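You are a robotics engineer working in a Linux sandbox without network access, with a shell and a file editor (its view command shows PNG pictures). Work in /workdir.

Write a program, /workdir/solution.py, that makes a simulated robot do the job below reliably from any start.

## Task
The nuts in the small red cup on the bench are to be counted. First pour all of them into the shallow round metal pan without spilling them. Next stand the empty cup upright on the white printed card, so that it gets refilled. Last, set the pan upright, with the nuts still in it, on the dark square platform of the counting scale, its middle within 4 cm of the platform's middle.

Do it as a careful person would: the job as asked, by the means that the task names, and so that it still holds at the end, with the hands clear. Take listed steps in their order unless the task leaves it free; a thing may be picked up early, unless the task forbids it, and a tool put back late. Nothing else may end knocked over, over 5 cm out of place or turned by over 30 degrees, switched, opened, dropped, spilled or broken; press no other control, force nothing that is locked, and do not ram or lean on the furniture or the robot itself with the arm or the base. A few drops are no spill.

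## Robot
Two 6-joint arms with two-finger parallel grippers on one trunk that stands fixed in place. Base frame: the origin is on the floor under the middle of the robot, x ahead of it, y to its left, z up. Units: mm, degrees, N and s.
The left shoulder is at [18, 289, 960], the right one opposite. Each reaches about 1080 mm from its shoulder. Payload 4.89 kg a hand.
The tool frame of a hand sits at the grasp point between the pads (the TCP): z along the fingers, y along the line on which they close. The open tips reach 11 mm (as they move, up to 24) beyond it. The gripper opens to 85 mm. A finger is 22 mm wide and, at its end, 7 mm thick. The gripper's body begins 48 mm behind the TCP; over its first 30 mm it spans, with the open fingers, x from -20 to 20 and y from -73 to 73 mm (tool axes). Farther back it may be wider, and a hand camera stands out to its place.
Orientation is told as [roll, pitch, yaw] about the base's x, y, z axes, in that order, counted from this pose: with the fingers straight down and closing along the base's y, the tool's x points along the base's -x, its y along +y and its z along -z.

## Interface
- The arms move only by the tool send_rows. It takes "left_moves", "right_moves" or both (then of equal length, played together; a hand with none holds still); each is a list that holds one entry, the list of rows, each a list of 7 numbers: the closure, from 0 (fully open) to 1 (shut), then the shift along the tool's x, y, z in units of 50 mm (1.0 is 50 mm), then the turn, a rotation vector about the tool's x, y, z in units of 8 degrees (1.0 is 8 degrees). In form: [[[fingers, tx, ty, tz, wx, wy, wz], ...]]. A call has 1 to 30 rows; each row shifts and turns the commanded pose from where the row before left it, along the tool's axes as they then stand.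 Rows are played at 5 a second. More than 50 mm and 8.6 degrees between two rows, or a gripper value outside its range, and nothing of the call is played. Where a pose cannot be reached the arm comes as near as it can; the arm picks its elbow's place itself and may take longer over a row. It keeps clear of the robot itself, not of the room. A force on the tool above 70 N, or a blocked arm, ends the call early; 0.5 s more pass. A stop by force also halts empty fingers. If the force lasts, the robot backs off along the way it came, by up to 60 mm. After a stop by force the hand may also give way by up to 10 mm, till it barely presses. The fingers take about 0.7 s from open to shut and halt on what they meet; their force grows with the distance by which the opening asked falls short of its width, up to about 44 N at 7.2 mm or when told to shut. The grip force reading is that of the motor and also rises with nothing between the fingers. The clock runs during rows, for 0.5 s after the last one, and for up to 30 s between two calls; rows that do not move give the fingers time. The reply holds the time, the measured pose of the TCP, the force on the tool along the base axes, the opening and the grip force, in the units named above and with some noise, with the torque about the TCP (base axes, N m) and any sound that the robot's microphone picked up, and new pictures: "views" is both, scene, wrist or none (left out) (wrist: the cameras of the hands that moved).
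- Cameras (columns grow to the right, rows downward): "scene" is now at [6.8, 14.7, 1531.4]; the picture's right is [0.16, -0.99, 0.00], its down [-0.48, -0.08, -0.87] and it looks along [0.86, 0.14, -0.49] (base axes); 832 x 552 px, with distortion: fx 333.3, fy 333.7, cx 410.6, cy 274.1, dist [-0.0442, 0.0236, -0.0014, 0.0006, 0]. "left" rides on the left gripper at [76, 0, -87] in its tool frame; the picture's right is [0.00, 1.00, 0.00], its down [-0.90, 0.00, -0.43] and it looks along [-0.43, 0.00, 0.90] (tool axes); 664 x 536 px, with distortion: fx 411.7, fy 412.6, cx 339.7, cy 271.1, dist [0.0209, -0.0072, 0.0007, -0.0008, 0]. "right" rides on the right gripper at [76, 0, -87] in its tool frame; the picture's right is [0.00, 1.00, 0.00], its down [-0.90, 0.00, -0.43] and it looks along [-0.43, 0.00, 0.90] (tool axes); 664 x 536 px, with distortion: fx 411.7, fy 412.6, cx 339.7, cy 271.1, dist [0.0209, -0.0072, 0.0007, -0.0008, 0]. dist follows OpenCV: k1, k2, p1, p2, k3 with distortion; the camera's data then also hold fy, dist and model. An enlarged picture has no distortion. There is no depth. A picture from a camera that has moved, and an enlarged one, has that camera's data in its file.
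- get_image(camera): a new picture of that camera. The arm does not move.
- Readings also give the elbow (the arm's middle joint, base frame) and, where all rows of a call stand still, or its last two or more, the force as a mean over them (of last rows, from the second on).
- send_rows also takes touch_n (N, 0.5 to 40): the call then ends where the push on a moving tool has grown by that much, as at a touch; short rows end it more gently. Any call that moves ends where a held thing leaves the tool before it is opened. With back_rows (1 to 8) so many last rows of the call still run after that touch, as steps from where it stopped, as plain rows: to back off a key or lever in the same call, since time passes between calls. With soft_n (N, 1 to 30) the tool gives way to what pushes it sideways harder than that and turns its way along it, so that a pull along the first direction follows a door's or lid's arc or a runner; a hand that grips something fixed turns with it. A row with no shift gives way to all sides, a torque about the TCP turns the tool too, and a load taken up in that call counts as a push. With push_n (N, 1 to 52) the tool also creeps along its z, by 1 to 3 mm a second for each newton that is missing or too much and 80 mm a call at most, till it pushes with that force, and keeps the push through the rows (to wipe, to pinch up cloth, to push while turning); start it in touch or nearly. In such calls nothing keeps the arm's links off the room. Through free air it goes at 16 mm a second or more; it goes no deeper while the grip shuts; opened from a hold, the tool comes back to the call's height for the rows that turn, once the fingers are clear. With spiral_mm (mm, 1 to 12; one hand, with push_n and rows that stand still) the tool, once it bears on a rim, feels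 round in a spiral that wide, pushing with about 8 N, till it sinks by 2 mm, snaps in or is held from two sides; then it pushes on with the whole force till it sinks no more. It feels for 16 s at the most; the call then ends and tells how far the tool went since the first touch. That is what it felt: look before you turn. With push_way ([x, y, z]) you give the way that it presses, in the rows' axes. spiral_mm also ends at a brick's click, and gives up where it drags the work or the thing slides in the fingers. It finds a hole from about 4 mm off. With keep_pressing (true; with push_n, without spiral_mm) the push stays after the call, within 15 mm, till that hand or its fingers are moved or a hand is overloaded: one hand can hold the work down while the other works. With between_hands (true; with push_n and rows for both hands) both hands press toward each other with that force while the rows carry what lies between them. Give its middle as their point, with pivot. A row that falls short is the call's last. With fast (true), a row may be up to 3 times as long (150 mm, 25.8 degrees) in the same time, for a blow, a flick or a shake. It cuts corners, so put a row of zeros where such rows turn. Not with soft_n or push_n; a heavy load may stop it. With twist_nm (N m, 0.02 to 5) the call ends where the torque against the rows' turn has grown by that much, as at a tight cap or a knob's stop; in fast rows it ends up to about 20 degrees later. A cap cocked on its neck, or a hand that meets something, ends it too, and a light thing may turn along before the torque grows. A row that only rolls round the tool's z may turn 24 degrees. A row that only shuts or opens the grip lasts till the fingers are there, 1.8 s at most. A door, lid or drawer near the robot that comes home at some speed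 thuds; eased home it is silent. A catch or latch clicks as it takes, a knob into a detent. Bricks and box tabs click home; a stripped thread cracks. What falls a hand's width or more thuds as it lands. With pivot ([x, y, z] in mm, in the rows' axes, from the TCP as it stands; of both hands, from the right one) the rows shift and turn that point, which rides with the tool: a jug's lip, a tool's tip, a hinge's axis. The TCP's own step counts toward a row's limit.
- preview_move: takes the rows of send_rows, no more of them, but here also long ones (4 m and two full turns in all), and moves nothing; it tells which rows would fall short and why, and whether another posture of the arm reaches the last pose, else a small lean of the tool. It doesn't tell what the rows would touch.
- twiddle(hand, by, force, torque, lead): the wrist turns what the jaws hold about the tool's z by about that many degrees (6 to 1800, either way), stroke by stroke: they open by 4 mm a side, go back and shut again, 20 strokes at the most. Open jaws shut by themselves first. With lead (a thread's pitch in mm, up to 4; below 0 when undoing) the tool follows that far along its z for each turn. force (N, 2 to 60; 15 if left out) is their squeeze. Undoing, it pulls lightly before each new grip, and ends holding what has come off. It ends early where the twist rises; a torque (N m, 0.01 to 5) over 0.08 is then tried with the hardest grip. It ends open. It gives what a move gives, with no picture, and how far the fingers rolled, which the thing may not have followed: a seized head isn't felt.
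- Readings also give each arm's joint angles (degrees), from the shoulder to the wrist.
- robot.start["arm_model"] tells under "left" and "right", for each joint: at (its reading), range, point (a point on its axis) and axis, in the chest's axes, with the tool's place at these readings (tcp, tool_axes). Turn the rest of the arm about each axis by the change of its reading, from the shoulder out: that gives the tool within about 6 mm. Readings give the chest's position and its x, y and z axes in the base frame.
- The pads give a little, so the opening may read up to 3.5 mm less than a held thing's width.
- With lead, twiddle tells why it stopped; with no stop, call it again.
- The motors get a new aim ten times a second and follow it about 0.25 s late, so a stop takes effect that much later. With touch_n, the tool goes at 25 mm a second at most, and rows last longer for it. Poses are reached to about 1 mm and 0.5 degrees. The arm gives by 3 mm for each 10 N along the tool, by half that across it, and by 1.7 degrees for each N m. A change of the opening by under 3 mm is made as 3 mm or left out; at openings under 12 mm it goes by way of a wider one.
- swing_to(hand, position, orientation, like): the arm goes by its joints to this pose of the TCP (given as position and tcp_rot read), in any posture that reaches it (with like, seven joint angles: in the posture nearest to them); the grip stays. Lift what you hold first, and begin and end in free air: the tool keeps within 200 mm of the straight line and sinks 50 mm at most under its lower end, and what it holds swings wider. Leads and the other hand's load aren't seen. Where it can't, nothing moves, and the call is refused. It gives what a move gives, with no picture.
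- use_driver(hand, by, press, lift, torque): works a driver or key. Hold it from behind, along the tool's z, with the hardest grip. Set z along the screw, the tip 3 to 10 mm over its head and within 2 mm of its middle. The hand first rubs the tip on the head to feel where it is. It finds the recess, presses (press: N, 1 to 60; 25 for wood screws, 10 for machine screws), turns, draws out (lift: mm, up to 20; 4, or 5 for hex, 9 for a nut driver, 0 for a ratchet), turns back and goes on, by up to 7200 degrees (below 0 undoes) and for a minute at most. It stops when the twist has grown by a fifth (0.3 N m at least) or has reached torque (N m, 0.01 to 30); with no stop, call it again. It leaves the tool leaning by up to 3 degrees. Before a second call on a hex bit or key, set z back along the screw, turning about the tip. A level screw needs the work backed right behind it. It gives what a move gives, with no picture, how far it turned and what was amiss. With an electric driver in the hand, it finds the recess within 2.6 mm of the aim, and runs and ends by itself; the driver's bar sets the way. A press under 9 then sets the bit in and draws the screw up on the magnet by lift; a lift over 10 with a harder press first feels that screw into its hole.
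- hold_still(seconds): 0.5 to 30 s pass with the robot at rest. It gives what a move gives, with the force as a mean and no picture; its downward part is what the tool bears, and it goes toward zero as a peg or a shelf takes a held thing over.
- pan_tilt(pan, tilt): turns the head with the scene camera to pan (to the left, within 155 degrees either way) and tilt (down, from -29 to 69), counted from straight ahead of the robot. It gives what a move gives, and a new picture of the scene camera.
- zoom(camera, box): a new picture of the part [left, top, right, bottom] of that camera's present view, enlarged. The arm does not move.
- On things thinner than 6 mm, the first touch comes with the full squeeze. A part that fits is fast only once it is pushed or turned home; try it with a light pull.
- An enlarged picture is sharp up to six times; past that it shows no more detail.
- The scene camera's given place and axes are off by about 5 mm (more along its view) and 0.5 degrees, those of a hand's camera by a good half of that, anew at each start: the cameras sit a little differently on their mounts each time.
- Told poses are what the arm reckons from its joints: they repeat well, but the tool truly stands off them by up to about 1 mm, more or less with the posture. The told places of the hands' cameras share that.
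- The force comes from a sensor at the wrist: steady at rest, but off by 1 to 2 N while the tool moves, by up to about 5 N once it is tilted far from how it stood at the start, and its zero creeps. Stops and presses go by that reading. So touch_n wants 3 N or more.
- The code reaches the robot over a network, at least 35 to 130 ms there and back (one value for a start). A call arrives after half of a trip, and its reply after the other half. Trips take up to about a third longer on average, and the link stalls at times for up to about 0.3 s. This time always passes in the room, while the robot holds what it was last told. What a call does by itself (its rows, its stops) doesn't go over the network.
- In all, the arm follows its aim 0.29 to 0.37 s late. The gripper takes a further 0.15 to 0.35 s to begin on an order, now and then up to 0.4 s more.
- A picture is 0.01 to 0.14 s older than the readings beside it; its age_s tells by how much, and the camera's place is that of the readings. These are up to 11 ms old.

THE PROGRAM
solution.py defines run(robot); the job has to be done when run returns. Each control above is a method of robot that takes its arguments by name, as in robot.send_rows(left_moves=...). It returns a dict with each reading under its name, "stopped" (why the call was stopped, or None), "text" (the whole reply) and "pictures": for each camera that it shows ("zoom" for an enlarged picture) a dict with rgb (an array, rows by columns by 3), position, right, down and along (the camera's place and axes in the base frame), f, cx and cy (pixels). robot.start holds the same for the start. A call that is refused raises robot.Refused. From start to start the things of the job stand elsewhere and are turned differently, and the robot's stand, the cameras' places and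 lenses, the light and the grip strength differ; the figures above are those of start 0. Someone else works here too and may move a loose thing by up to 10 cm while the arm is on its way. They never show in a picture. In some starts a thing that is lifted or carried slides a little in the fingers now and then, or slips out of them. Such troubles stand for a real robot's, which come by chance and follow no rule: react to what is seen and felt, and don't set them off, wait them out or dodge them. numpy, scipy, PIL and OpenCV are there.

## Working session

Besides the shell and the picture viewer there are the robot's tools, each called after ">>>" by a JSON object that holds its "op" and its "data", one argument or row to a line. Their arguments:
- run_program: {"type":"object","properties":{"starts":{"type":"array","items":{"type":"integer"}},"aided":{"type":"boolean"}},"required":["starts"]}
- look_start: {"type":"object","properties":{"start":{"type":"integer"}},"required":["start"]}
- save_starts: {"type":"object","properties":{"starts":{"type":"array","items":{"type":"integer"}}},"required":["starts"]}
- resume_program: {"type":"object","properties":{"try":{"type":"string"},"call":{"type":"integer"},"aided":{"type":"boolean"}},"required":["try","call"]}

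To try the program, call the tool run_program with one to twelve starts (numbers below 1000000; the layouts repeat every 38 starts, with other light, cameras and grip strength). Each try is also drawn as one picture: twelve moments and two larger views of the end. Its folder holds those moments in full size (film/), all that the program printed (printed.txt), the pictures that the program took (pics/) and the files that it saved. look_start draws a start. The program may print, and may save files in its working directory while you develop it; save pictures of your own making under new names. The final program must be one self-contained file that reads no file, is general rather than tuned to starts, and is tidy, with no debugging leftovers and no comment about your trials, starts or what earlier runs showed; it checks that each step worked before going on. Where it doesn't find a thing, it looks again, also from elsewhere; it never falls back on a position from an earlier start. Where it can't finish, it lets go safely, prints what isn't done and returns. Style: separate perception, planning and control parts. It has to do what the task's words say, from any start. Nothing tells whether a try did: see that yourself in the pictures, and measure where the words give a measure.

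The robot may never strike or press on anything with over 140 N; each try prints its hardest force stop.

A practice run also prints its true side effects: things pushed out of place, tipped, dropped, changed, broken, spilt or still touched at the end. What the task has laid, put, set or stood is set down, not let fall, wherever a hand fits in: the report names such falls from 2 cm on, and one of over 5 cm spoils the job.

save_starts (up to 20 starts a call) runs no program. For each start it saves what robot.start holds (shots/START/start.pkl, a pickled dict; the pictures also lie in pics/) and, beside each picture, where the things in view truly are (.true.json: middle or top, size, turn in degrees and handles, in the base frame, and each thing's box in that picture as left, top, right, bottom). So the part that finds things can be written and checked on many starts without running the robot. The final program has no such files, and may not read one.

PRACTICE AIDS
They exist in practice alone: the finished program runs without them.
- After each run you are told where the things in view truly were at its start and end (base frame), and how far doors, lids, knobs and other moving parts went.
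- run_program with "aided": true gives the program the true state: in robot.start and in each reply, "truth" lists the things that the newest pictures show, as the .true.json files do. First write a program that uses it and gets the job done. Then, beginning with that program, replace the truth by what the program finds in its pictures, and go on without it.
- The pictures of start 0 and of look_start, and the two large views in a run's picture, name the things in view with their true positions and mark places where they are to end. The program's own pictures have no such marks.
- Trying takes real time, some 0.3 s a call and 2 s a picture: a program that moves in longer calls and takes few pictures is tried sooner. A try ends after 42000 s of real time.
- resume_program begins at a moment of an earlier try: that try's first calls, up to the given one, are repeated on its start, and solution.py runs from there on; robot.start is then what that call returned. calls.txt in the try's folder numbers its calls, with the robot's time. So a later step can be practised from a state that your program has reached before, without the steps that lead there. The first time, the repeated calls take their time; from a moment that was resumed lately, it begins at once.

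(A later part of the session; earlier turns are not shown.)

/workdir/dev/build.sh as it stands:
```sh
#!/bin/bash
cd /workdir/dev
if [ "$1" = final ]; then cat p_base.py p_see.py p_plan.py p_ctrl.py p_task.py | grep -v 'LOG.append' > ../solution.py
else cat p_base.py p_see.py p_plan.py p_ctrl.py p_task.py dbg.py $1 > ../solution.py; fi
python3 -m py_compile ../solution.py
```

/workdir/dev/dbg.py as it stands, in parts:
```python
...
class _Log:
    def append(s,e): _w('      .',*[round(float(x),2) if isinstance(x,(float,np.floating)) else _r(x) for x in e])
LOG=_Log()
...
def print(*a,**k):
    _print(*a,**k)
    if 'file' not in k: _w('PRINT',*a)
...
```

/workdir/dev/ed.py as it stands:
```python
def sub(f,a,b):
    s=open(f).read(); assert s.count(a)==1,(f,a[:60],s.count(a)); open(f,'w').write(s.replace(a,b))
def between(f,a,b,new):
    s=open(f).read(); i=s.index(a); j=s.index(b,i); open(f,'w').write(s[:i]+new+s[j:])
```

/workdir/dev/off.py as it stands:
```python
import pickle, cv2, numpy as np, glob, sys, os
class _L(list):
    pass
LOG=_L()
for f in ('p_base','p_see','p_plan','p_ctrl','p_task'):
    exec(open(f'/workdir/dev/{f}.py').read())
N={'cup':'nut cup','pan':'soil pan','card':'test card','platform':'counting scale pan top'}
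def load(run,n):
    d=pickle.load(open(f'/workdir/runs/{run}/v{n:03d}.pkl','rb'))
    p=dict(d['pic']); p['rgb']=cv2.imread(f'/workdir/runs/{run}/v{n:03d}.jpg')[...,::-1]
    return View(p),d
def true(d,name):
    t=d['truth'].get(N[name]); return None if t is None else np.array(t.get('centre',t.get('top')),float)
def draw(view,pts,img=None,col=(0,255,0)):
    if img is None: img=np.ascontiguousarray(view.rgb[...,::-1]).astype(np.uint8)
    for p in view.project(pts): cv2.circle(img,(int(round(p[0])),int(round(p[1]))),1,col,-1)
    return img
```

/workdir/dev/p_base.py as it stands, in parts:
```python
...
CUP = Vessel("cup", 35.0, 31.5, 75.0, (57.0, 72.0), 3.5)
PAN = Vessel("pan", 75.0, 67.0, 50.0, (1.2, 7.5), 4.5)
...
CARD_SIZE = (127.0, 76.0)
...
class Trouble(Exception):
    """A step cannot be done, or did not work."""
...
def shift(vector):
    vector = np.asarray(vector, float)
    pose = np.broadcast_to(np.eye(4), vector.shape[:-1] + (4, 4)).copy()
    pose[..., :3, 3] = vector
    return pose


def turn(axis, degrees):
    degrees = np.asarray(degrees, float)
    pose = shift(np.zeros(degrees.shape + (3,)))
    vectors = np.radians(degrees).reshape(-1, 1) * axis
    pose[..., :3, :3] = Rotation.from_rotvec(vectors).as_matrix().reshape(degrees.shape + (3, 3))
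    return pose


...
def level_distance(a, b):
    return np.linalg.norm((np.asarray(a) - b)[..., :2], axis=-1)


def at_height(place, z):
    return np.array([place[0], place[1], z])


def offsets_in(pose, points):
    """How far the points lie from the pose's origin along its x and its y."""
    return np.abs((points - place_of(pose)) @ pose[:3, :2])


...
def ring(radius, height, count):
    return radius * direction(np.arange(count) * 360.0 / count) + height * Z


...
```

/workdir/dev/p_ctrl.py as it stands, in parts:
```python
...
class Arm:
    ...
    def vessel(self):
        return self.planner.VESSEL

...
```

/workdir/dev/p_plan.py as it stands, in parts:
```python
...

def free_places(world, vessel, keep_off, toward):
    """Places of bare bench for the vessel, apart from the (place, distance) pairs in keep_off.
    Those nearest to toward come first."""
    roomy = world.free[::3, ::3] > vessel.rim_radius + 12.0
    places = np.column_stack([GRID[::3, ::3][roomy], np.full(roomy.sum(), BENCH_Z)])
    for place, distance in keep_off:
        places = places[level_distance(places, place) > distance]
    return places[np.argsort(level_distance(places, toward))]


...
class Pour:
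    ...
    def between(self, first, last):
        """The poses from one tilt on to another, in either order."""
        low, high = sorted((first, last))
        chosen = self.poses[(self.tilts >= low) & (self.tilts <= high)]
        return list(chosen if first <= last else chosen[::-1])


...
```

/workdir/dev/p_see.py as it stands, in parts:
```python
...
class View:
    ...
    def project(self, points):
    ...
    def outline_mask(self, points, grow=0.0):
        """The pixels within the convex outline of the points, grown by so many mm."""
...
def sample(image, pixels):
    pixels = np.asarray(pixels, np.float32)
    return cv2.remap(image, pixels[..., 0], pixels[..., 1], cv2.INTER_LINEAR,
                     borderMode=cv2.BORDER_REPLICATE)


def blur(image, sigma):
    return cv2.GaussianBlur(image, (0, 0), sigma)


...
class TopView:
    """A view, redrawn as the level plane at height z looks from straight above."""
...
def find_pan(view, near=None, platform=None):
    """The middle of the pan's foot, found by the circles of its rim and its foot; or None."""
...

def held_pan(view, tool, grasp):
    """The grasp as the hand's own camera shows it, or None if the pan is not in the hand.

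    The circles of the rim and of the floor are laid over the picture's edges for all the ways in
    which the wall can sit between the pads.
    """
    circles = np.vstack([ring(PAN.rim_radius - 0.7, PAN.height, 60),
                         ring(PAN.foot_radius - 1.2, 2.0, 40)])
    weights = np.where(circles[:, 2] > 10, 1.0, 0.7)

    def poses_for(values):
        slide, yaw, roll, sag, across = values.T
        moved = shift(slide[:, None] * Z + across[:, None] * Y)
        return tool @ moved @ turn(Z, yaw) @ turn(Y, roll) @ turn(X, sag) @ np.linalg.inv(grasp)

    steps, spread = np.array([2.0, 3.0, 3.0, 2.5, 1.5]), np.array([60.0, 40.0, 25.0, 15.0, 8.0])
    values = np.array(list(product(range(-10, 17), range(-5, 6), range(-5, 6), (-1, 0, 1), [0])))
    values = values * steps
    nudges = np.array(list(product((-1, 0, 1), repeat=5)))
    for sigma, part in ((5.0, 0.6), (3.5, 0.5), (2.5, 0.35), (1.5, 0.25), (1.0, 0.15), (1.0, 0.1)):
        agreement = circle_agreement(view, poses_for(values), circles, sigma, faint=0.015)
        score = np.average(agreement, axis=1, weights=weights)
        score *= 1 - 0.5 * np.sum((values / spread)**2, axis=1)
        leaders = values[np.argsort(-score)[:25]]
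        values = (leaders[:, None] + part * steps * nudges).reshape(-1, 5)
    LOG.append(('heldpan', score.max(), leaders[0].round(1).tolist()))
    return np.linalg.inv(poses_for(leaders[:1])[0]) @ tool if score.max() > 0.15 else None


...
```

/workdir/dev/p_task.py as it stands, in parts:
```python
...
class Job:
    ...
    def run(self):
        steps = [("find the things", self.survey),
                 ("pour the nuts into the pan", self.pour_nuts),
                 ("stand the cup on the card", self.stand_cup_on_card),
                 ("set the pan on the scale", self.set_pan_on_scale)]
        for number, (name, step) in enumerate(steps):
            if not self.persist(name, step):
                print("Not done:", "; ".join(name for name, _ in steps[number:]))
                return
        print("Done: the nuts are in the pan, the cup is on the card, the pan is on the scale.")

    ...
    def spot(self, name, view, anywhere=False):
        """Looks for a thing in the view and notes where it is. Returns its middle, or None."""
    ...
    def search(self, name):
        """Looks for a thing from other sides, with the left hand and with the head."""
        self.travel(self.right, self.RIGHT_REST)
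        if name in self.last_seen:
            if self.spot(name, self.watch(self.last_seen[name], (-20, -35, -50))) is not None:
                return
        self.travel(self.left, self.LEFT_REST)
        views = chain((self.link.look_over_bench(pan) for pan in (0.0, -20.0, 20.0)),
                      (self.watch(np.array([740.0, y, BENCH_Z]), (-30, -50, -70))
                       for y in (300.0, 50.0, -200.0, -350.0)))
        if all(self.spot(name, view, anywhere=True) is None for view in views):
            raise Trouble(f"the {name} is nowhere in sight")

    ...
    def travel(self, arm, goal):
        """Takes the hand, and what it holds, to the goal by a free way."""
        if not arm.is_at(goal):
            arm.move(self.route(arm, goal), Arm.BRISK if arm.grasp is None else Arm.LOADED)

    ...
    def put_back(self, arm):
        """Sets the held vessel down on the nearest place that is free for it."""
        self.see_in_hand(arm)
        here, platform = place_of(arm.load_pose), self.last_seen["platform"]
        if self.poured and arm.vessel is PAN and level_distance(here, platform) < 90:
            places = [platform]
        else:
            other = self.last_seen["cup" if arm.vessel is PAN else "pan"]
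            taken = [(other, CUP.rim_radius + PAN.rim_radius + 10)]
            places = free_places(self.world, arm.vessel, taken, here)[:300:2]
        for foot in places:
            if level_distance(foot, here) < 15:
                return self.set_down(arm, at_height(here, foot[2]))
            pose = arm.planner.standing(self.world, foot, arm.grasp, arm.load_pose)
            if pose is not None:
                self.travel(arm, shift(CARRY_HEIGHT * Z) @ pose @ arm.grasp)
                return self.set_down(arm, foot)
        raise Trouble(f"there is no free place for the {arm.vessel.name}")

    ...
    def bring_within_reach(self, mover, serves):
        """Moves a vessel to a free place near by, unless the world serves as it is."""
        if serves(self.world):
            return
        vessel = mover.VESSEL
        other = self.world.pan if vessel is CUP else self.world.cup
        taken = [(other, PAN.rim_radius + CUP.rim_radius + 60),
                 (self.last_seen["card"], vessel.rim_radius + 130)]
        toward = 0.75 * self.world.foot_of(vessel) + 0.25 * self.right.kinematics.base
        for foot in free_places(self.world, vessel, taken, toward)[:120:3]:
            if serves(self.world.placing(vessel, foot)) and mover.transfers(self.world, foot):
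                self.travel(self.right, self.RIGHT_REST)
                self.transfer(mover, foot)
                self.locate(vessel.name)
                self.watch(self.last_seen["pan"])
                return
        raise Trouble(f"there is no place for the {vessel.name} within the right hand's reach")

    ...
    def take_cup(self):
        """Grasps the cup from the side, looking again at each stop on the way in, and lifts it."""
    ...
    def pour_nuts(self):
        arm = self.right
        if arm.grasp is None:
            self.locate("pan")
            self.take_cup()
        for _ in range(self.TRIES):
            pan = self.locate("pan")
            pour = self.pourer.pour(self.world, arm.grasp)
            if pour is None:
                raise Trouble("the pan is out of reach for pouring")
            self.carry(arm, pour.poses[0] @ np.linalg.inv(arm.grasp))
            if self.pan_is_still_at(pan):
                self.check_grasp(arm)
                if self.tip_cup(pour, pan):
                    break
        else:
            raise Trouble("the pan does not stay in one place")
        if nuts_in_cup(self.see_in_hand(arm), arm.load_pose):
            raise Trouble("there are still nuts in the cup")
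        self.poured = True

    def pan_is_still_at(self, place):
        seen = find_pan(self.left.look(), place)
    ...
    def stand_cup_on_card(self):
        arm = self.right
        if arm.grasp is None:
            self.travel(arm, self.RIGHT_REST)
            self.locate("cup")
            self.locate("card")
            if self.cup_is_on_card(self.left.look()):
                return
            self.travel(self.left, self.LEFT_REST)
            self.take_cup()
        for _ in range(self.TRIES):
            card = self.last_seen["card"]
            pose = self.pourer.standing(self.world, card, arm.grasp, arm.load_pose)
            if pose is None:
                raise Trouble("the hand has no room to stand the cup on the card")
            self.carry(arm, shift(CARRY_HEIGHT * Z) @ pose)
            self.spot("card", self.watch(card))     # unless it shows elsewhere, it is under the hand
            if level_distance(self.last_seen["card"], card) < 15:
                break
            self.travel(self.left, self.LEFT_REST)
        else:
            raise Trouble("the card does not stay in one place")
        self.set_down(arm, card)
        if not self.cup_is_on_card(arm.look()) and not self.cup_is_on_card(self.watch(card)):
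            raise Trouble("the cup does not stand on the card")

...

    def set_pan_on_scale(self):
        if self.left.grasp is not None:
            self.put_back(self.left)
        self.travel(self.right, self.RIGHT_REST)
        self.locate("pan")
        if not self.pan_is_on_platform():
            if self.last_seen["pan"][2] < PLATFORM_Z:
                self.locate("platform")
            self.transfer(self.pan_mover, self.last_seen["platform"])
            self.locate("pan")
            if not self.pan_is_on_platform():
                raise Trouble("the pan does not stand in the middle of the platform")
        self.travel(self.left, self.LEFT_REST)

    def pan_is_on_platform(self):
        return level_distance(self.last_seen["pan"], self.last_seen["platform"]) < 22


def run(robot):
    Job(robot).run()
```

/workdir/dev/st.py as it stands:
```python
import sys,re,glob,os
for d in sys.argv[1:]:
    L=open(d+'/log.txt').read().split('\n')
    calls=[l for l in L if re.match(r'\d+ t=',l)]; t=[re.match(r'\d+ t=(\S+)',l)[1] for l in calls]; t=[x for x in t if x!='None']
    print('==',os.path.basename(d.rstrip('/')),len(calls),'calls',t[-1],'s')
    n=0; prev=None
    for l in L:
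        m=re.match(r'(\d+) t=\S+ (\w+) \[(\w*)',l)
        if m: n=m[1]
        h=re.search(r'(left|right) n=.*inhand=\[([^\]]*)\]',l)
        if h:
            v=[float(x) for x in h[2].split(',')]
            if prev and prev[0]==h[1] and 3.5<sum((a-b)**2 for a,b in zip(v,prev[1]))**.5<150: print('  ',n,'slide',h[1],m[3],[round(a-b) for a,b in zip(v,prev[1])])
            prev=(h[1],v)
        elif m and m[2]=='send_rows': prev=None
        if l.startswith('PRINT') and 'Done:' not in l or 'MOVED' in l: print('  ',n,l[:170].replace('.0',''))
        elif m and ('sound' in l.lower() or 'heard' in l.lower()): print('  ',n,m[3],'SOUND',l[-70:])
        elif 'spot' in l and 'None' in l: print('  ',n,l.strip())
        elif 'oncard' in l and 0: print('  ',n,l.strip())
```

>>> {"op": "run_program", "data": {
  "starts": [12,17,22,36],
  "aided": true
}}

```text
start 12: the program ran to its end; ended at 213 s after 120 calls; force stops 0; side effects: none; picture: runs/012_start12/film.png
truly, at the start (base frame, mm): nut cup middle [768.0, 148.0, 898.0], turned 1.0 degrees; soil pan middle [663.0, 276.0, 885.0], turned 176.0 degrees; test card middle [699.0, -304.0, 861.0], turned -61.0 degrees; counting scale pan top top [870.0, -30.0, 932.0], turned -90.0 degrees; counting scale switch middle [743.0, -125.0, 896.0], turned to -0.0 degrees (shut 0.0, open 24.0); counting scale tare key middle [744.0, -80.0, 900.0], slid to -0.0 (shut 0.0, open 3.0)
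truly, at the end (base frame, mm): nut cup middle [703.0, -300.0, 900.0], turned -5.0 degrees; soil pan middle [860.0, -27.0, 957.0], turned 175.0 degrees; test card middle [699.0, -304.0, 861.0], turned -61.0 degrees; counting scale pan top top [870.0, -30.0, 931.0], turned -90.0 degrees; counting scale switch middle [743.0, -125.0, 896.0], turned to -0.0 degrees (shut 0.0, open 24.0)
truly, parts that move: counting scale switch turns from 0 (shut) to 24 (open) degrees: -0 at the start, -0 to -0 on the way, -0 at the end; counting scale tare key slides from 0 (shut) to 3 (open) mm: -0 at the start, -0 to -0 on the way, -0 at the end; label printer print key slides from 0 (shut) to 3 (open) mm: -0 at the start, -0 to -0 on the way, -0 at the end; label printer lid turns from 0 (shut) to 100 (open) degrees: -0 at the start, -0 to -0 on the way, -0 at the end; counting scale pan slides from -1 (shut) to 7 (open) mm: 0 at the start, 0 to 0.5 on the way, 0.5 at the end; reflow oven start key slides from 0 (shut) to 3 (open) mm: -0 at the start, -0 to -0 on the way, -0 at the end
Done: the nuts are in the pan, the cup is on the card, the pan is on the scale.

start 17: the program ran to its end; ended at 175 s after 104 calls; force stops 0; side effects: none; picture: runs/012_start17/film.png
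truly, at the start (base frame, mm): nut cup middle [741.0, -123.0, 898.0], turned -78.0 degrees; soil pan middle [719.0, 348.0, 885.0], turned -6.0 degrees; test card middle [757.0, -360.0, 861.0], turned -151.0 degrees; counting scale pan top top [920.0, -30.0, 932.0], turned -90.0 degrees; counting scale tare key middle [794.0, -80.0, 900.0], slid to -0.0 (shut 0.0, open 3.0)
truly, at the end (base frame, mm): nut cup middle [758.0, -359.0, 900.0], turned -79.0 degrees; soil pan middle [918.0, -25.0, 957.0], turned -9.0 degrees; test card middle [757.0, -360.0, 861.0], turned -151.0 degrees; counting scale pan top top [920.0, -30.0, 931.0], turned -90.0 degrees
truly, parts that move: counting scale tare key slides from 0 (shut) to 3 (open) mm: -0 at the start, -0 to -0 on the way, -0 at the end; counting scale pan slides from -1 (shut) to 7 (open) mm: 0 at the start, 0 to 0.5 on the way, 0.5 at the end; counting scale switch turns from 0 (shut) to 24 (open) degrees: -0 at the start, -0 to -0 on the way, -0 at the end; reflow oven start key slides from 0 (shut) to 3 (open) mm: -0 at the start, -0 to -0 on the way, -0 at the end; reflow oven profile dial turns from 0 (shut) to 90 (open) degrees: 0 at the start, 0 to 0 on the way, 0 at the end; label printer print key slides from 0 (shut) to 3 (open) mm: -0 at the start, -0 to -0 on the way, -0 at the end; label printer lid turns from 0 (shut) to 100 (open) degrees: -0 at the start, -0 to -0 on the way, -0 at the end; reflow oven drawer slides from 0 (shut) to 190 (open) mm: 0 at the start, 0 to 0 on the way, 0 at the end
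Done: the nuts are in the pan, the cup is on the card, the pan is on the scale.

start 22: the program ran to its end; ended at 149 s after 84 calls; force stops 0; side effects: none; picture: runs/012_start22/film.png
truly, at the start (base frame, mm): nut cup middle [668.0, -90.0, 898.0], turned 79.0 degrees; soil pan middle [710.0, 200.0, 885.0], turned 0.0 degrees; test card middle [757.0, -378.0, 861.0], turned -173.0 degrees; counting scale pan top top [870.0, -30.0, 932.0], turned -90.0 degrees; counting scale switch middle [743.0, -125.0, 896.0], turned to -0.0 degrees (shut 0.0, open 24.0); counting scale tare key middle [744.0, -80.0, 900.0], slid to -0.0 (shut 0.0, open 3.0)
truly, at the end (base frame, mm): nut cup middle [756.0, -377.0, 900.0], turned 82.0 degrees; soil pan middle [864.0, -33.0, 957.0], turned -2.0 degrees; test card middle [757.0, -378.0, 861.0], turned -173.0 degrees; counting scale pan top top [870.0, -30.0, 931.0], turned -90.0 degrees; counting scale switch middle [743.0, -125.0, 896.0], turned to -0.0 degrees (shut 0.0, open 24.0)
truly, parts that move: counting scale switch turns from 0 (shut) to 24 (open) degrees: -0 at the start, -0 to -0 on the way, -0 at the end; counting scale tare key slides from 0 (shut) to 3 (open) mm: -0 at the start, -0 to -0 on the way, -0 at the end; counting scale pan slides from -1 (shut) to 7 (open) mm: 0 at the start, 0 to 0.5 on the way, 0.5 at the end; label printer print key slides from 0 (shut) to 3 (open) mm: -0 at the start, -0 to -0 on the way, -0 at the end; label printer lid turns from 0 (shut) to 100 (open) degrees: -0 at the start, -0 to -0 on the way, -0 at the end; reflow oven start key slides from 0 (shut) to 3 (open) mm: -0 at the start, -0 to -0 on the way, -0 at the end
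Done: the nuts are in the pan, the cup is on the card, the pan is on the scale.

start 36: the program ran to its end; ended at 214 s after 131 calls; force stops 0; side effects: none; picture: runs/012_start36/film.png
truly, at the start (base frame, mm): nut cup middle [644.0, -48.0, 898.0], turned -113.0 degrees; soil pan middle [879.0, 250.0, 885.0], turned 9.0 degrees; test card middle [782.0, -263.0, 861.0], turned -133.0 degrees; counting scale pan top top [870.0, 20.0, 932.0], turned -90.0 degrees; counting scale switch middle [743.0, -75.0, 896.0], turned to -0.0 degrees (shut 0.0, open 24.0); counting scale tare key middle [744.0, -30.0, 900.0], slid to -0.0 (shut 0.0, open 3.0)
truly, at the end (base frame, mm): nut cup middle [785.0, -265.0, 900.0], turned -119.0 degrees; soil pan middle [871.0, 21.0, 957.0], turned 6.0 degrees; test card middle [782.0, -263.0, 861.0], turned -133.0 degrees; counting scale pan top top [870.0, 20.0, 931.0], turned -90.0 degrees
truly, parts that move: counting scale switch turns from 0 (shut) to 24 (open) degrees: -0 at the start, -0 to -0 on the way, -0 at the end; counting scale tare key slides from 0 (shut) to 3 (open) mm: -0 at the start, -0 to -0 on the way, -0 at the end; counting scale pan slides from -1 (shut) to 7 (open) mm: 0 at the start, 0 to 0.5 on the way, 0.5 at the end; label printer lid turns from 0 (shut) to 100 (open) degrees: -0 at the start, -0 to -0 on the way, -0 at the end; label printer print key slides from 0 (shut) to 3 (open) mm: -0 at the start, -0 to -0 on the way, -0 at the end; reflow oven start key slides from 0 (shut) to 3 (open) mm: -0 at the start, -0 to -0 on the way, -0 at the end; reflow oven profile dial turns from 0 (shut) to 90 (open) degrees: 0 at the start, 0 to 0 on the way, 0 at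 the end
Trying to pour the nuts into the pan: the pan has slid in the fingers.
Done: the nuts are in the pan, the cup is on the card, the pan is on the scale.
```

```bash
cd /workdir; python3 dev/st.py runs/012_*; grep -v '^      \.' runs/012_start12/log.txt | cut -c1-190 | sed -n 20,52p | sed 's/ < bring_within_reach < take_cup < pour_nuts//'; grep -A12 -n 'take_from_above' runs/012_start12/log.txt | grep -E "held|floor" | head
```

```text
== 012_start12 120 calls 212.8 s
== 012_start17 104 calls 174.5 s
== 012_start22 84 calls 148.8 s
   48 slide right tip_cup [4, 0, 1]
== 012_start36 131 calls 213.8 s
   21 slide left lift [0, 1, 25]
   22 PRINT Trying to pour the nuts into the pan: the pan has slid in the fingers.
   34 !! MOVED soil pan [879, 250, 885] -> [813, 244, 885] tilt 0
   54 !! MOVED soil pan [681, 203, 888] -> [680, 203, 885] tilt 0
   85 slide right tip_cup [4, -1, 0]
   spot card [699.3, -303.0, 862.0] err [0.3, 1.0]
13 t=None get_image [watch < locate < pour_nuts] left
   spot pan [657.8, 277.7, 860.0] err [-5.2, 1.7]
14 t=20.9 send_rows [take_cup < pour_nuts] right n=1 p=[556.0, -441.6, 1132.7] w=85.2 F=[0.4, 0.4, 1.0] 
15 t=21.9 send_rows [take_from_above < transfer] left n=1 p=[559.9, 450.7, 1194.4] w=85.2 F=[0.0, -0.6, 0.7] 
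16 t=27.1 send_rows [travel < approach < take_from_above < transfer] left n=22 p=[767.4, 164.2, 987.3] w=85.2 F=[0.4, -0.2, 0.0] 
17 t=None get_image [approach < take_from_above < transfer] left
   spot cup [769.2, 147.9, 860.0] err [1.2, -0.1]
18 t=28.6 send_rows [take_from_above < transfer] left n=3 p=[769.0, 162.4, 963.6] w=85.2 F=[0.2, -0.3, 0.1] 
19 t=31.5 send_rows [take_from_above < transfer] left n=11 p=[769.1, 149.2, 914.5] w=85.2 F=[-0.1, -0.2, 0.4] 
20 t=33.4 send_rows [take_from_above < transfer] left n=1 p=[769.2, 149.3, 914.6] w=69.2 F=[0.3, -0.9, 0.4]  inhand=[-3.0, 0.0, 16.0] tilt=0
21 t=35.0 send_rows [lift < take_from_above < transfer] left n=4 p=[768.8, 149.2, 948.6] w=69.2 F=[-0.2, -0.3, -2.0]  inhand=[-3.0, -0.0, 16.0] ti
22 t=None get_image [see_in_hand < check_grasp < lift < take_from_above < transfer] left
   inhand [-1.5, -0.5, 61.5] tilt 0.3 err [0.3, -0.2, -7.4] true tilt 0
23 t=39.7 send_rows [travel < carry < transfer] left n=18 p=[619.4, 6.2, 956.1] w=69.2 F=[0.5, 0.1, -2.3]  inhand=[-4.0, 0.0, 17.0] tilt=0
24 t=None get_image [see_in_hand < set_down < transfer] left
   inhand [-1.3, -0.4, 61.9] tilt 0.2 err [0.8, -0.2, -7.3] true tilt 0
25 t=41.0 send_rows [set_down < transfer] left n=1 p=[620.4, 6.5, 956.3] w=69.2 F=[0.0, -0.2, -2.0]  inhand=[-3.0, -1.0, 17.0] tilt=0
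26 t=47.5 send_rows [set_down < transfer] left n=30 p=[620.2, 5.3, 914.7] w=69.2 F=[0.2, -0.5, -1.4] stopped in row 29 (left hand): the force on t
27 t=None get_image [see_in_hand < set_down < transfer] left
   inhand [-1.5, -0.5, 61.5] tilt 0.8 err [0.7, -0.5, -7.3] true tilt 0
28 t=49.1 send_rows [let_go < set_down < transfer] left n=1 p=[620.2, 6.1, 914.6] w=85.2 F=[0.0, -0.4, 0.6] 
29 t=51.5 send_rows [let_go < set_down < transfer] left n=8 p=[619.9, 25.9, 986.7] w=85.2 F=[0.3, -0.2, -0.1] 
30 t=56.6 send_rows [travel < watch < locate] left n=22 p=[521.5, 176.7, 1195.8] w=85.2 F=[0.5, -0.5, -0.4] 
31 t=None get_image [watch < locate] left
   spot cup [621.5, -4.3, 860.0] err [1.5, -9.3]
32 t=59.8 send_rows [travel < watch] left n=7 p=[555.9, 448.4, 1194.5] w=85.2 F=[0.2, -0.5, 0.4] 
33 t=None get_image [watch] left
34 t=63.3 send_rows [travel < approach < take_cup < pour_nuts] right n=11 p=[523.8, -40.3, 981.3] w=85.2 F=[0.0, 0.0, 0.1] 
35 t=None get_image [approach < take_cup < pour_nuts] right
   spot cup [618.7, 2.7, 860.0] err [-1.3, -2.3]
36 t=67.6 send_rows [approach < take_cup < pour_nuts] right n=9 p=[576.1, -12.4, 919.2] w=85.2 F=[-0.1, 0.2, 0.4] 
37 t=None get_image [approach < take_cup < pour_nuts] right
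43-      . held 0.82
44-      . floor 0.0 0.23
48-      . held 0.81
49-      . floor 4.0 0.2
54-      . held 0.79
224-      . heldpan 0.31 [6.9, -3.0, -1.2, 0.0, 0.5]
228-      . heldpan 0.3 [0.1, -0.3, 0.0, 0.0, -0.1]
232-      . heldpan 0.3 [-0.5, 0.7, 0.0, -0.4, 0.4]
```

View /workdir/runs/012_start12/film.png

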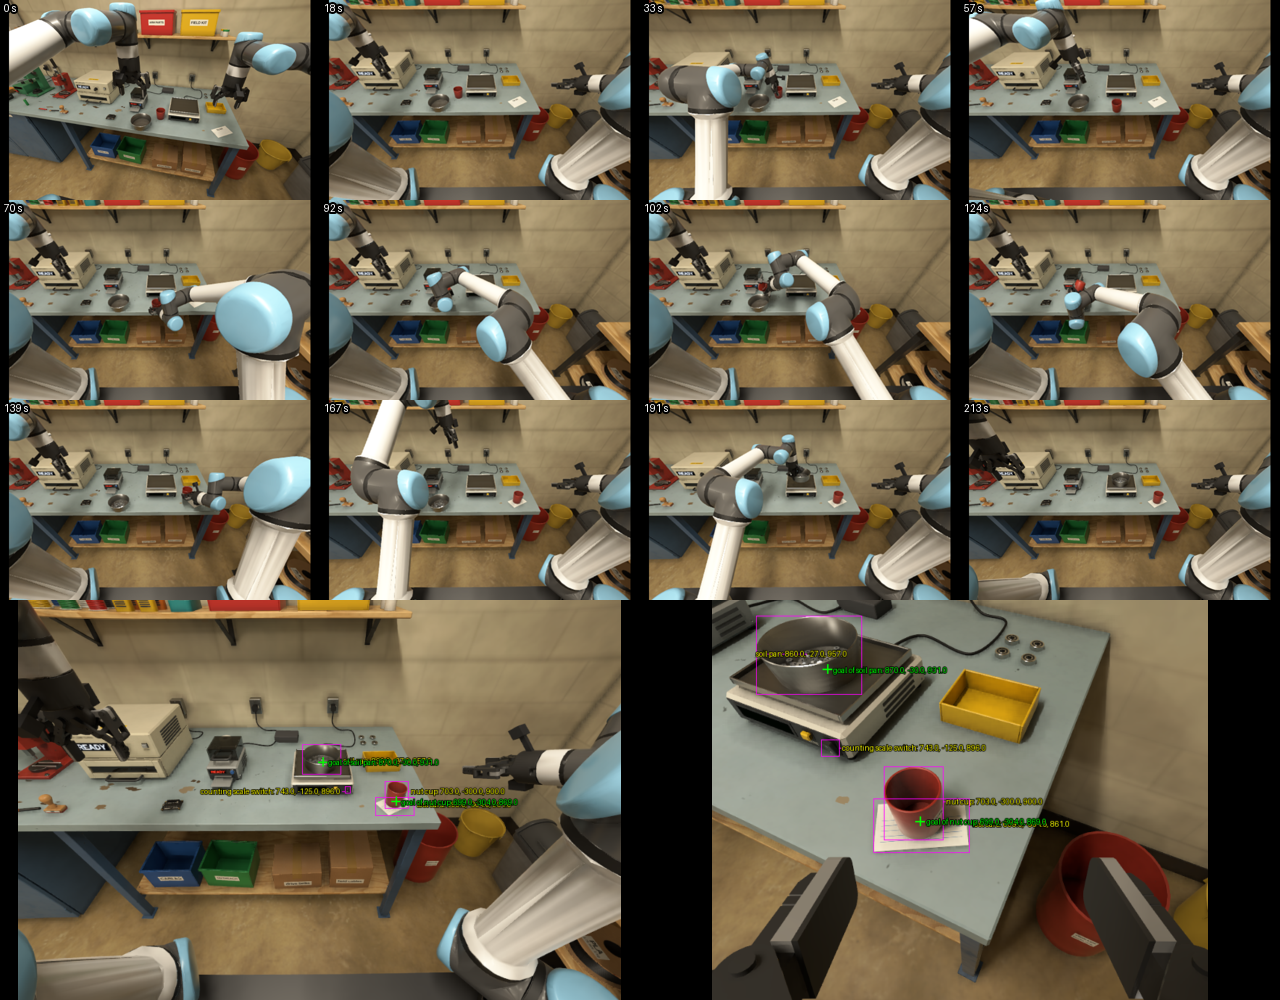

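```bash
cd /workdir; grep -v '^      \.' runs/012_start36/log.txt | awk '/^(19) t=/{p=1} /^42 t=/{p=0} p' | sed 's/ < bring_within_reach < take_cup < pour_nuts//; s/stopped in row/STOP/' | cut -c1-175
```

```text
19 t=31.4 send_rows [take_from_above < transfer] left n=11 p=[816.2, 286.7, 895.3] w=30.3 F=[-0.6, 0.4, 0.2] 
20 t=32.7 send_rows [take_from_above < transfer] left n=1 p=[816.1, 286.5, 895.6] w=2.7 F=[0.5, 0.0, 0.5]  inhand=[0.0, -67.0, 21.0] tilt=0
21 t=34.1 send_rows [lift < take_from_above < transfer] left n=4 p=[815.8, 286.6, 928.9] w=2.7 F=[-0.3, 0.6, -2.1]  inhand=[0.0, -66.0, 46.0] tilt=1
22 t=None get_image [see_in_hand < check_grasp < lift < take_from_above < transfer] left
   inhand [73.2, -1.2, 60.3] tilt 0.7 err [1.0, -0.2, -1.7] true tilt 1
PRINT Trying to pour the nuts into the pan: the pan has slid in the fingers.
23 t=None get_image [see_in_hand < put_back < free_hands] left
   inhand [70.4, -1.2, 56.0] tilt 1.5 err [-2.8, -0.0, 1.4] true tilt 1
24 t=None get_image [see_in_hand < set_down < put_back < free_hands] left
   inhand [70.0, -1.2, 55.5] tilt 0.7 err [-4.0, -0.1, 1.7] true tilt 0
25 t=38.0 send_rows [set_down < put_back < free_hands] left n=1 p=[815.6, 288.0, 928.6] w=2.7 F=[-0.5, -0.4, -2.0]  inhand=[1.0, -67.0, 44.0] tilt=1
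26 t=40.3 send_rows [set_down < put_back < free_hands] left n=25 p=[815.8, 288.1, 918.8] w=2.7 F=[-1.0, -0.6, 1.2] STOP 9 (left hand): the force on the tool changed by as much
27 t=None get_image [see_in_hand < set_down < put_back < free_hands] left
   inhand [69.9, -1.2, 54.6] tilt 0.3 err [-4.0, 1.0, 2.9] true tilt 1
28 t=42.4 send_rows [let_go < set_down < put_back < free_hands] left n=1 p=[815.8, 288.1, 918.9] w=30.0 F=[-1.1, -0.3, 0.6] 
29 t=44.7 send_rows [let_go < set_down < put_back < free_hands] left n=8 p=[804.4, 294.8, 992.4] w=30.0 F=[0.0, -0.5, -0.2] 
30 t=49.0 send_rows [travel < watch < locate < pour_nuts] left n=18 p=[774.5, 425.5, 1195.0] w=30.0 F=[0.2, -0.4, 0.0] 
31 t=50.8 send_rows [watch < locate < pour_nuts] left n=1 p=[774.6, 425.1, 1195.2] w=85.2 F=[0.6, -0.4, -0.3] 
32 t=None get_image [watch < locate < pour_nuts] left
   spot pan [884.8, 248.8, 860.0] err [5.8, -1.2]
33 t=51.9 send_rows [take_cup < pour_nuts] right n=1 p=[556.0, -441.8, 1132.5] w=85.2 F=[0.4, 0.1, -0.2] 
34 t=53.9 send_rows [take_from_above < transfer] left n=1 p=[774.6, 425.1, 1195.2] w=29.7 F=[0.4, -0.6, -0.2] 
!! MOVED soil pan [879.0, 250.0, 885.0] -> [813.0, 244.0, 885.0] tilt 0
35 t=58.2 send_rows [travel < approach < take_from_above < transfer] left n=18 p=[813.2, 290.1, 969.7] w=29.7 F=[0.3, 0.1, 0.5] 
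36 t=None get_image [approach < take_from_above < transfer] left
   spot pan [826.9, 245.2, 860.0] err [13.9, 1.2]
37 t=59.3 send_rows [approach < take_from_above < transfer] left n=1 p=[813.4, 290.3, 970.1] w=29.7 F=[-0.1, -0.2, -0.3] 
38 t=60.2 send_rows [take_from_above < transfer] left n=1 p=[813.4, 290.3, 970.2] w=29.7 F=[0.1, -0.3, -0.2] 
39 t=62.5 send_rows [travel < approach < take_from_above < transfer] left n=8 p=[812.4, 326.2, 970.4] w=29.7 F=[0.8, -0.7, 0.9] 
40 t=None get_image [approach < take_from_above < transfer] left
   spot pan [812.8, 247.3, 860.0] err [-0.2, 3.3]
41 t=63.6 send_rows [approach < take_from_above < transfer] left n=1 p=[812.9, 327.3, 969.9] w=29.7 F=[0.0, -0.4, 0.5] 
```

```bash
cd /workdir/dev; cat > tn.py <<'E'
exec(open('/workdir/dev/off.py').read())
def texture(view,foot):
    top=TopView(view,foot[2]+4,1.0,foot,PAN.foot_radius)
    floor=(level_distance(top.points,foot)<PAN.foot_radius-8)&top.seen
    mouth=view.outline_mask(foot+ring(PAN.rim_radius-8,PAN.height,40))
    floor&=sample(np.float32(mouth),view.project(top.points))>0.5
    g=np.log(top.rgb.mean(-1)+15)
    d=np.abs(blur(g,1.0)-blur(g,3.0))
    return [(d[floor]>t).sum() for t in(0.06,0.1,0.15)],top,floor,d
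tiles=[]
import re
for run in sorted(glob.glob('/workdir/runs/01[0-2]_*')):
    run=os.path.basename(run); out={'e':[], 'f':[]}
    for p in sorted(glob.glob(f'/workdir/runs/{run}/v*.pkl')):
        n=int(p[-7:-4]); d=pickle.load(open(p,'rb'))
        if d['cam']!='left' or not d['where'].startswith('watch < locate'): continue
        k='f' if 'set_pan_on' in d['where'] else 'e' if 'pour_nuts' in d['where'] else None
        if not k: continue
        v,d=load(run,n); t=true(d,'pan'); foot=find_pan(v,at_height(t,t[2]-25),shift(true(d,'platform'))@turn(Z,90))
        if foot is None or level_distance(foot,t)>15: continue
        if k=='e' and len(out['e'])>=1: continue
        c,top,fl,dd=texture(v,foot); out[k].append([int(x) for x in c])
        if len(out[k])==1 and len(tiles)<40: tiles.append(np.uint8(top.rgb*np.where(fl,1,0.5)[...,None])[:134,:134])
    print(run,out['e'],out['f'])
tiles=tiles[:40]
cv2.imwrite('m.png',np.vstack([np.hstack(tiles[i:i+10]) for i in range(0,40,10)])[...,::-1])
E
python3 tn.py
```

```text
010_start10 [[0, 0, 0]] [[3319, 1910, 721], [1874, 1122, 585], [3850, 2112, 872]]
010_start11 [[0, 0, 0]] [[2945, 1576, 579], [2774, 1329, 444]]
010_start12 [[2, 0, 0]] []
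010_start13 [[0, 0, 0]] [[2812, 1207, 267], [809, 454, 233], [2814, 1352, 361]]
010_start14 [[7, 0, 0]] [[3309, 1645, 654], [3033, 1585, 781]]
010_start15 [[0, 0, 0]] [[2866, 1425, 511], [3147, 1558, 545]]
010_start4 [[0, 0, 0]] [[3273, 1871, 790], [2464, 1421, 741], [2836, 1449, 578]]
010_start5 [[0, 0, 0]] [[3068, 1600, 634], [3266, 1681, 580]]
010_start6 [[0, 0, 0]] [[2842, 1356, 420], [3074, 1515, 500], [3235, 1558, 567]]
010_start7 [[44, 0, 0]] [[2408, 860, 269], [850, 427, 185], [2129, 711, 179]]
010_start8 [[0, 0, 0]] [[3000, 1727, 753], [1002, 612, 338], [3252, 1725, 652]]
010_start9 [[0, 0, 0]] [[3253, 1912, 766], [3383, 1882, 761]]
011_start12 [[0, 0, 0]] []
011_start16 [[0, 0, 0]] [[3415, 1956, 815], [3211, 1865, 909]]
011_start17 [[0, 0, 0]] []
011_start18 [[0, 0, 0]] [[2370, 890, 277], [1790, 1170, 666], [2568, 1118, 348]]
011_start19 [[10, 0, 0]] [[2961, 1568, 553], [2160, 1383, 735], [2540, 1256, 385]]
011_start20 [[0, 0, 0]] [[3729, 2380, 1184], [3655, 2280, 1085], [3969, 2463, 1166]]
011_start21 [[5, 0, 0]] [[2077, 757, 203], [2001, 747, 205]]
011_start22 [[0, 0, 0]] [[2519, 1208, 422], [701, 404, 211], [2786, 1362, 494]]
011_start23 [[0, 0, 0]] [[3102, 1709, 722], [831, 469, 254], [3556, 1973, 878]]
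011_start24 [[0, 0, 0]] [[2890, 1671, 804], [1759, 1177, 662], [3081, 1796, 832]]
011_start25 [[0, 0, 0]] [[2992, 1454, 513], [3309, 1512, 401]]
011_start26 [[17, 0, 0]] [[2724, 1410, 453], [2938, 1469, 552]]
012_start12 [[0, 0, 0]] [[1918, 628, 190], [2093, 796, 197]]
012_start17 [[0, 0, 0]] [[2767, 1506, 585], [2723, 1820, 1051], [2436, 1231, 458]]
012_start22 [[1, 0, 0]] [[2498, 959, 256], [1059, 515, 208], [3044, 1286, 379]]
012_start36 [[0, 0, 0]] [[3554, 1976, 701], [2050, 1266, 702], [3879, 2168, 899]]
```

View /workdir/dev/m.png

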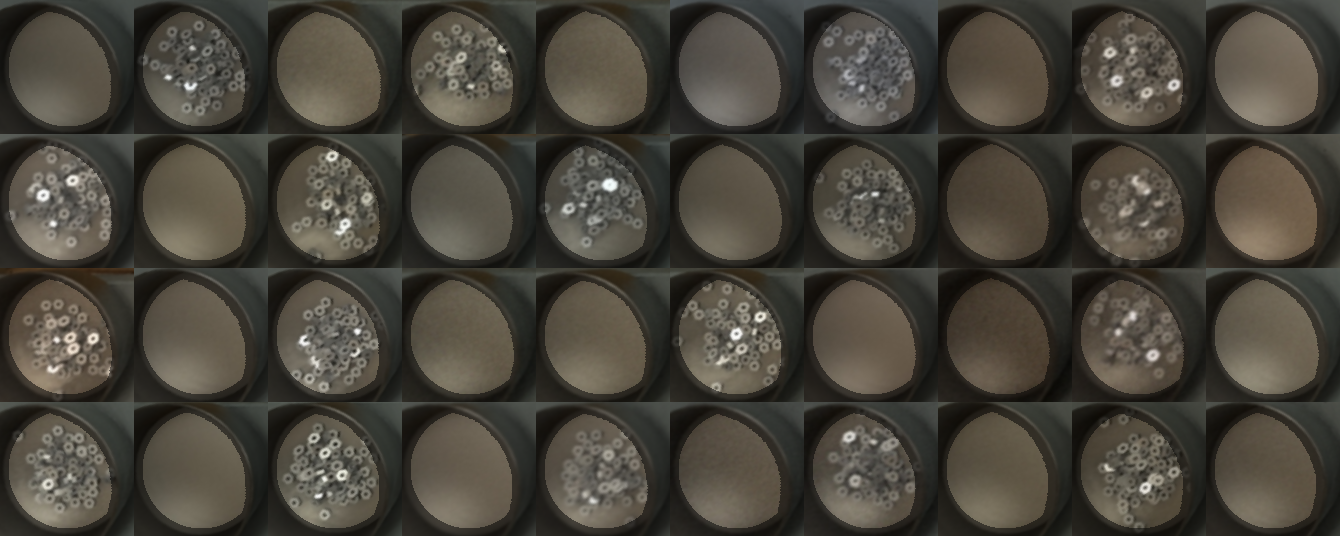

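```bash
cd /workdir/dev; cat > e3.py <<'E'
from ed import *
sub('p_see.py','''def held_pan(view, tool, grasp):''','''def nuts_in_pan(view, foot):
    """Whether the floor of the pan that stands there shows speckled instead of smooth."""
    top = TopView(view, foot[2] + 4.0, 1.0, foot, PAN.foot_radius)
    mouth = view.outline_mask(foot + ring(PAN.rim_radius - 8, PAN.height, 40))
    floor = top.seen & (level_distance(top.points, foot) < PAN.foot_radius - 8)
    floor &= sample(np.float32(mouth), view.project(top.points)) > 0.5
    grey = np.log(top.rgb.mean(-1) + 15.0)
    speckled = floor & (np.abs(blur(grey, 1.0) - blur(grey, 3.0)) > 0.06)
    LOG.append(('speckled', int(speckled.sum())))
    return speckled.sum() > 200


def held_pan(view, tool, grasp):''')
f='p_task.py'
sub(f,'''                 ("set the pan on the scale", self.set_pan_on_scale)]''','''                 ("set the pan on the scale", self.set_pan_on_scale),
                 ("leave it all in place, with the hands clear", self.finish)]''')
sub(f,'''            raise Trouble("there are still nuts in the cup")
''','''            raise Trouble("there are still nuts in the cup")
        if not nuts_in_pan(self.left.look(), pan):
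            raise Trouble("no nuts show in the pan")
''')
sub(f,'''            if self.cup_is_on_card(self.left.look()):
                return
            self.travel(self.left, self.LEFT_REST)
            self.take_cup()''','''            if self.cup_is_on_card():
                return
            self.travel(self.left, self.LEFT_REST)
            self.take_cup()''')
between(f,"        if not self.cup_is_on_card(arm.look())","    def set_pan_on_scale",'''        if not self.cup_is_on_card():
            raise Trouble("the cup does not stand on the card")

    def cup_is_on_card(self, overhang=6.0):
        """Whether either hand's camera shows the cup upright with its foot on the card."""
        room = np.divide(CARD_SIZE, 2) - CUP.foot_radius + overhang
        for look in (self.right.look, partial(self.watch, self.last_seen["card"])):
            view = look()
            cup, card = (self.spot(name, view) for name in ("cup", "card"))
            LOG.append(('oncard', None if cup is None else offsets_in(self.card, cup)))
            if cup is not None and card is not None and np.all(offsets_in(self.card, cup) < room):
                return True
        return False

''')
between(f,'''        self.travel(self.left, self.LEFT_REST)

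    def pan_is_on_platform''',"    def pan_is_on_platform",'''        if not nuts_in_pan(self.left.look(), self.last_seen["pan"]):
            raise Trouble("no nuts show in the pan")

''')
sub(f,'''        return level_distance(self.last_seen["pan"], self.last_seen["platform"]) < 22
''','''        return level_distance(self.last_seen["pan"], self.last_seen["platform"]) < 22

    def finish(self):
        """Sees that the cup has stayed on the card, and takes both hands away."""
        if not self.cup_is_on_card(overhang=15.0):
            self.stand_cup_on_card()
        self.travel(self.right, self.RIGHT_REST)
        self.travel(self.left, self.LEFT_REST)
''')
sub(f,"free_places(self.world, arm.vessel, taken, here)[:300:2]","free_places(self.world, arm.vessel.rim_radius + 12, taken, here)[:300:2]")
sub(f,"free_places(self.world, vessel, taken, toward)[:120:3]","free_places(self.world, vessel.rim_radius + 25, taken, toward)[:120:3]")
between('p_plan.py',"def free_places(","    places = np.column_stack",'''def free_places(world, room, keep_off, toward):
    """Places with so much bare bench around them, apart from the (place, distance) pairs in
    keep_off. Those nearest to toward come first."""
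    roomy = world.free[::3, ::3] > room
''')
E
python3 e3.py && ./build.sh
```

```text
(no output)
```

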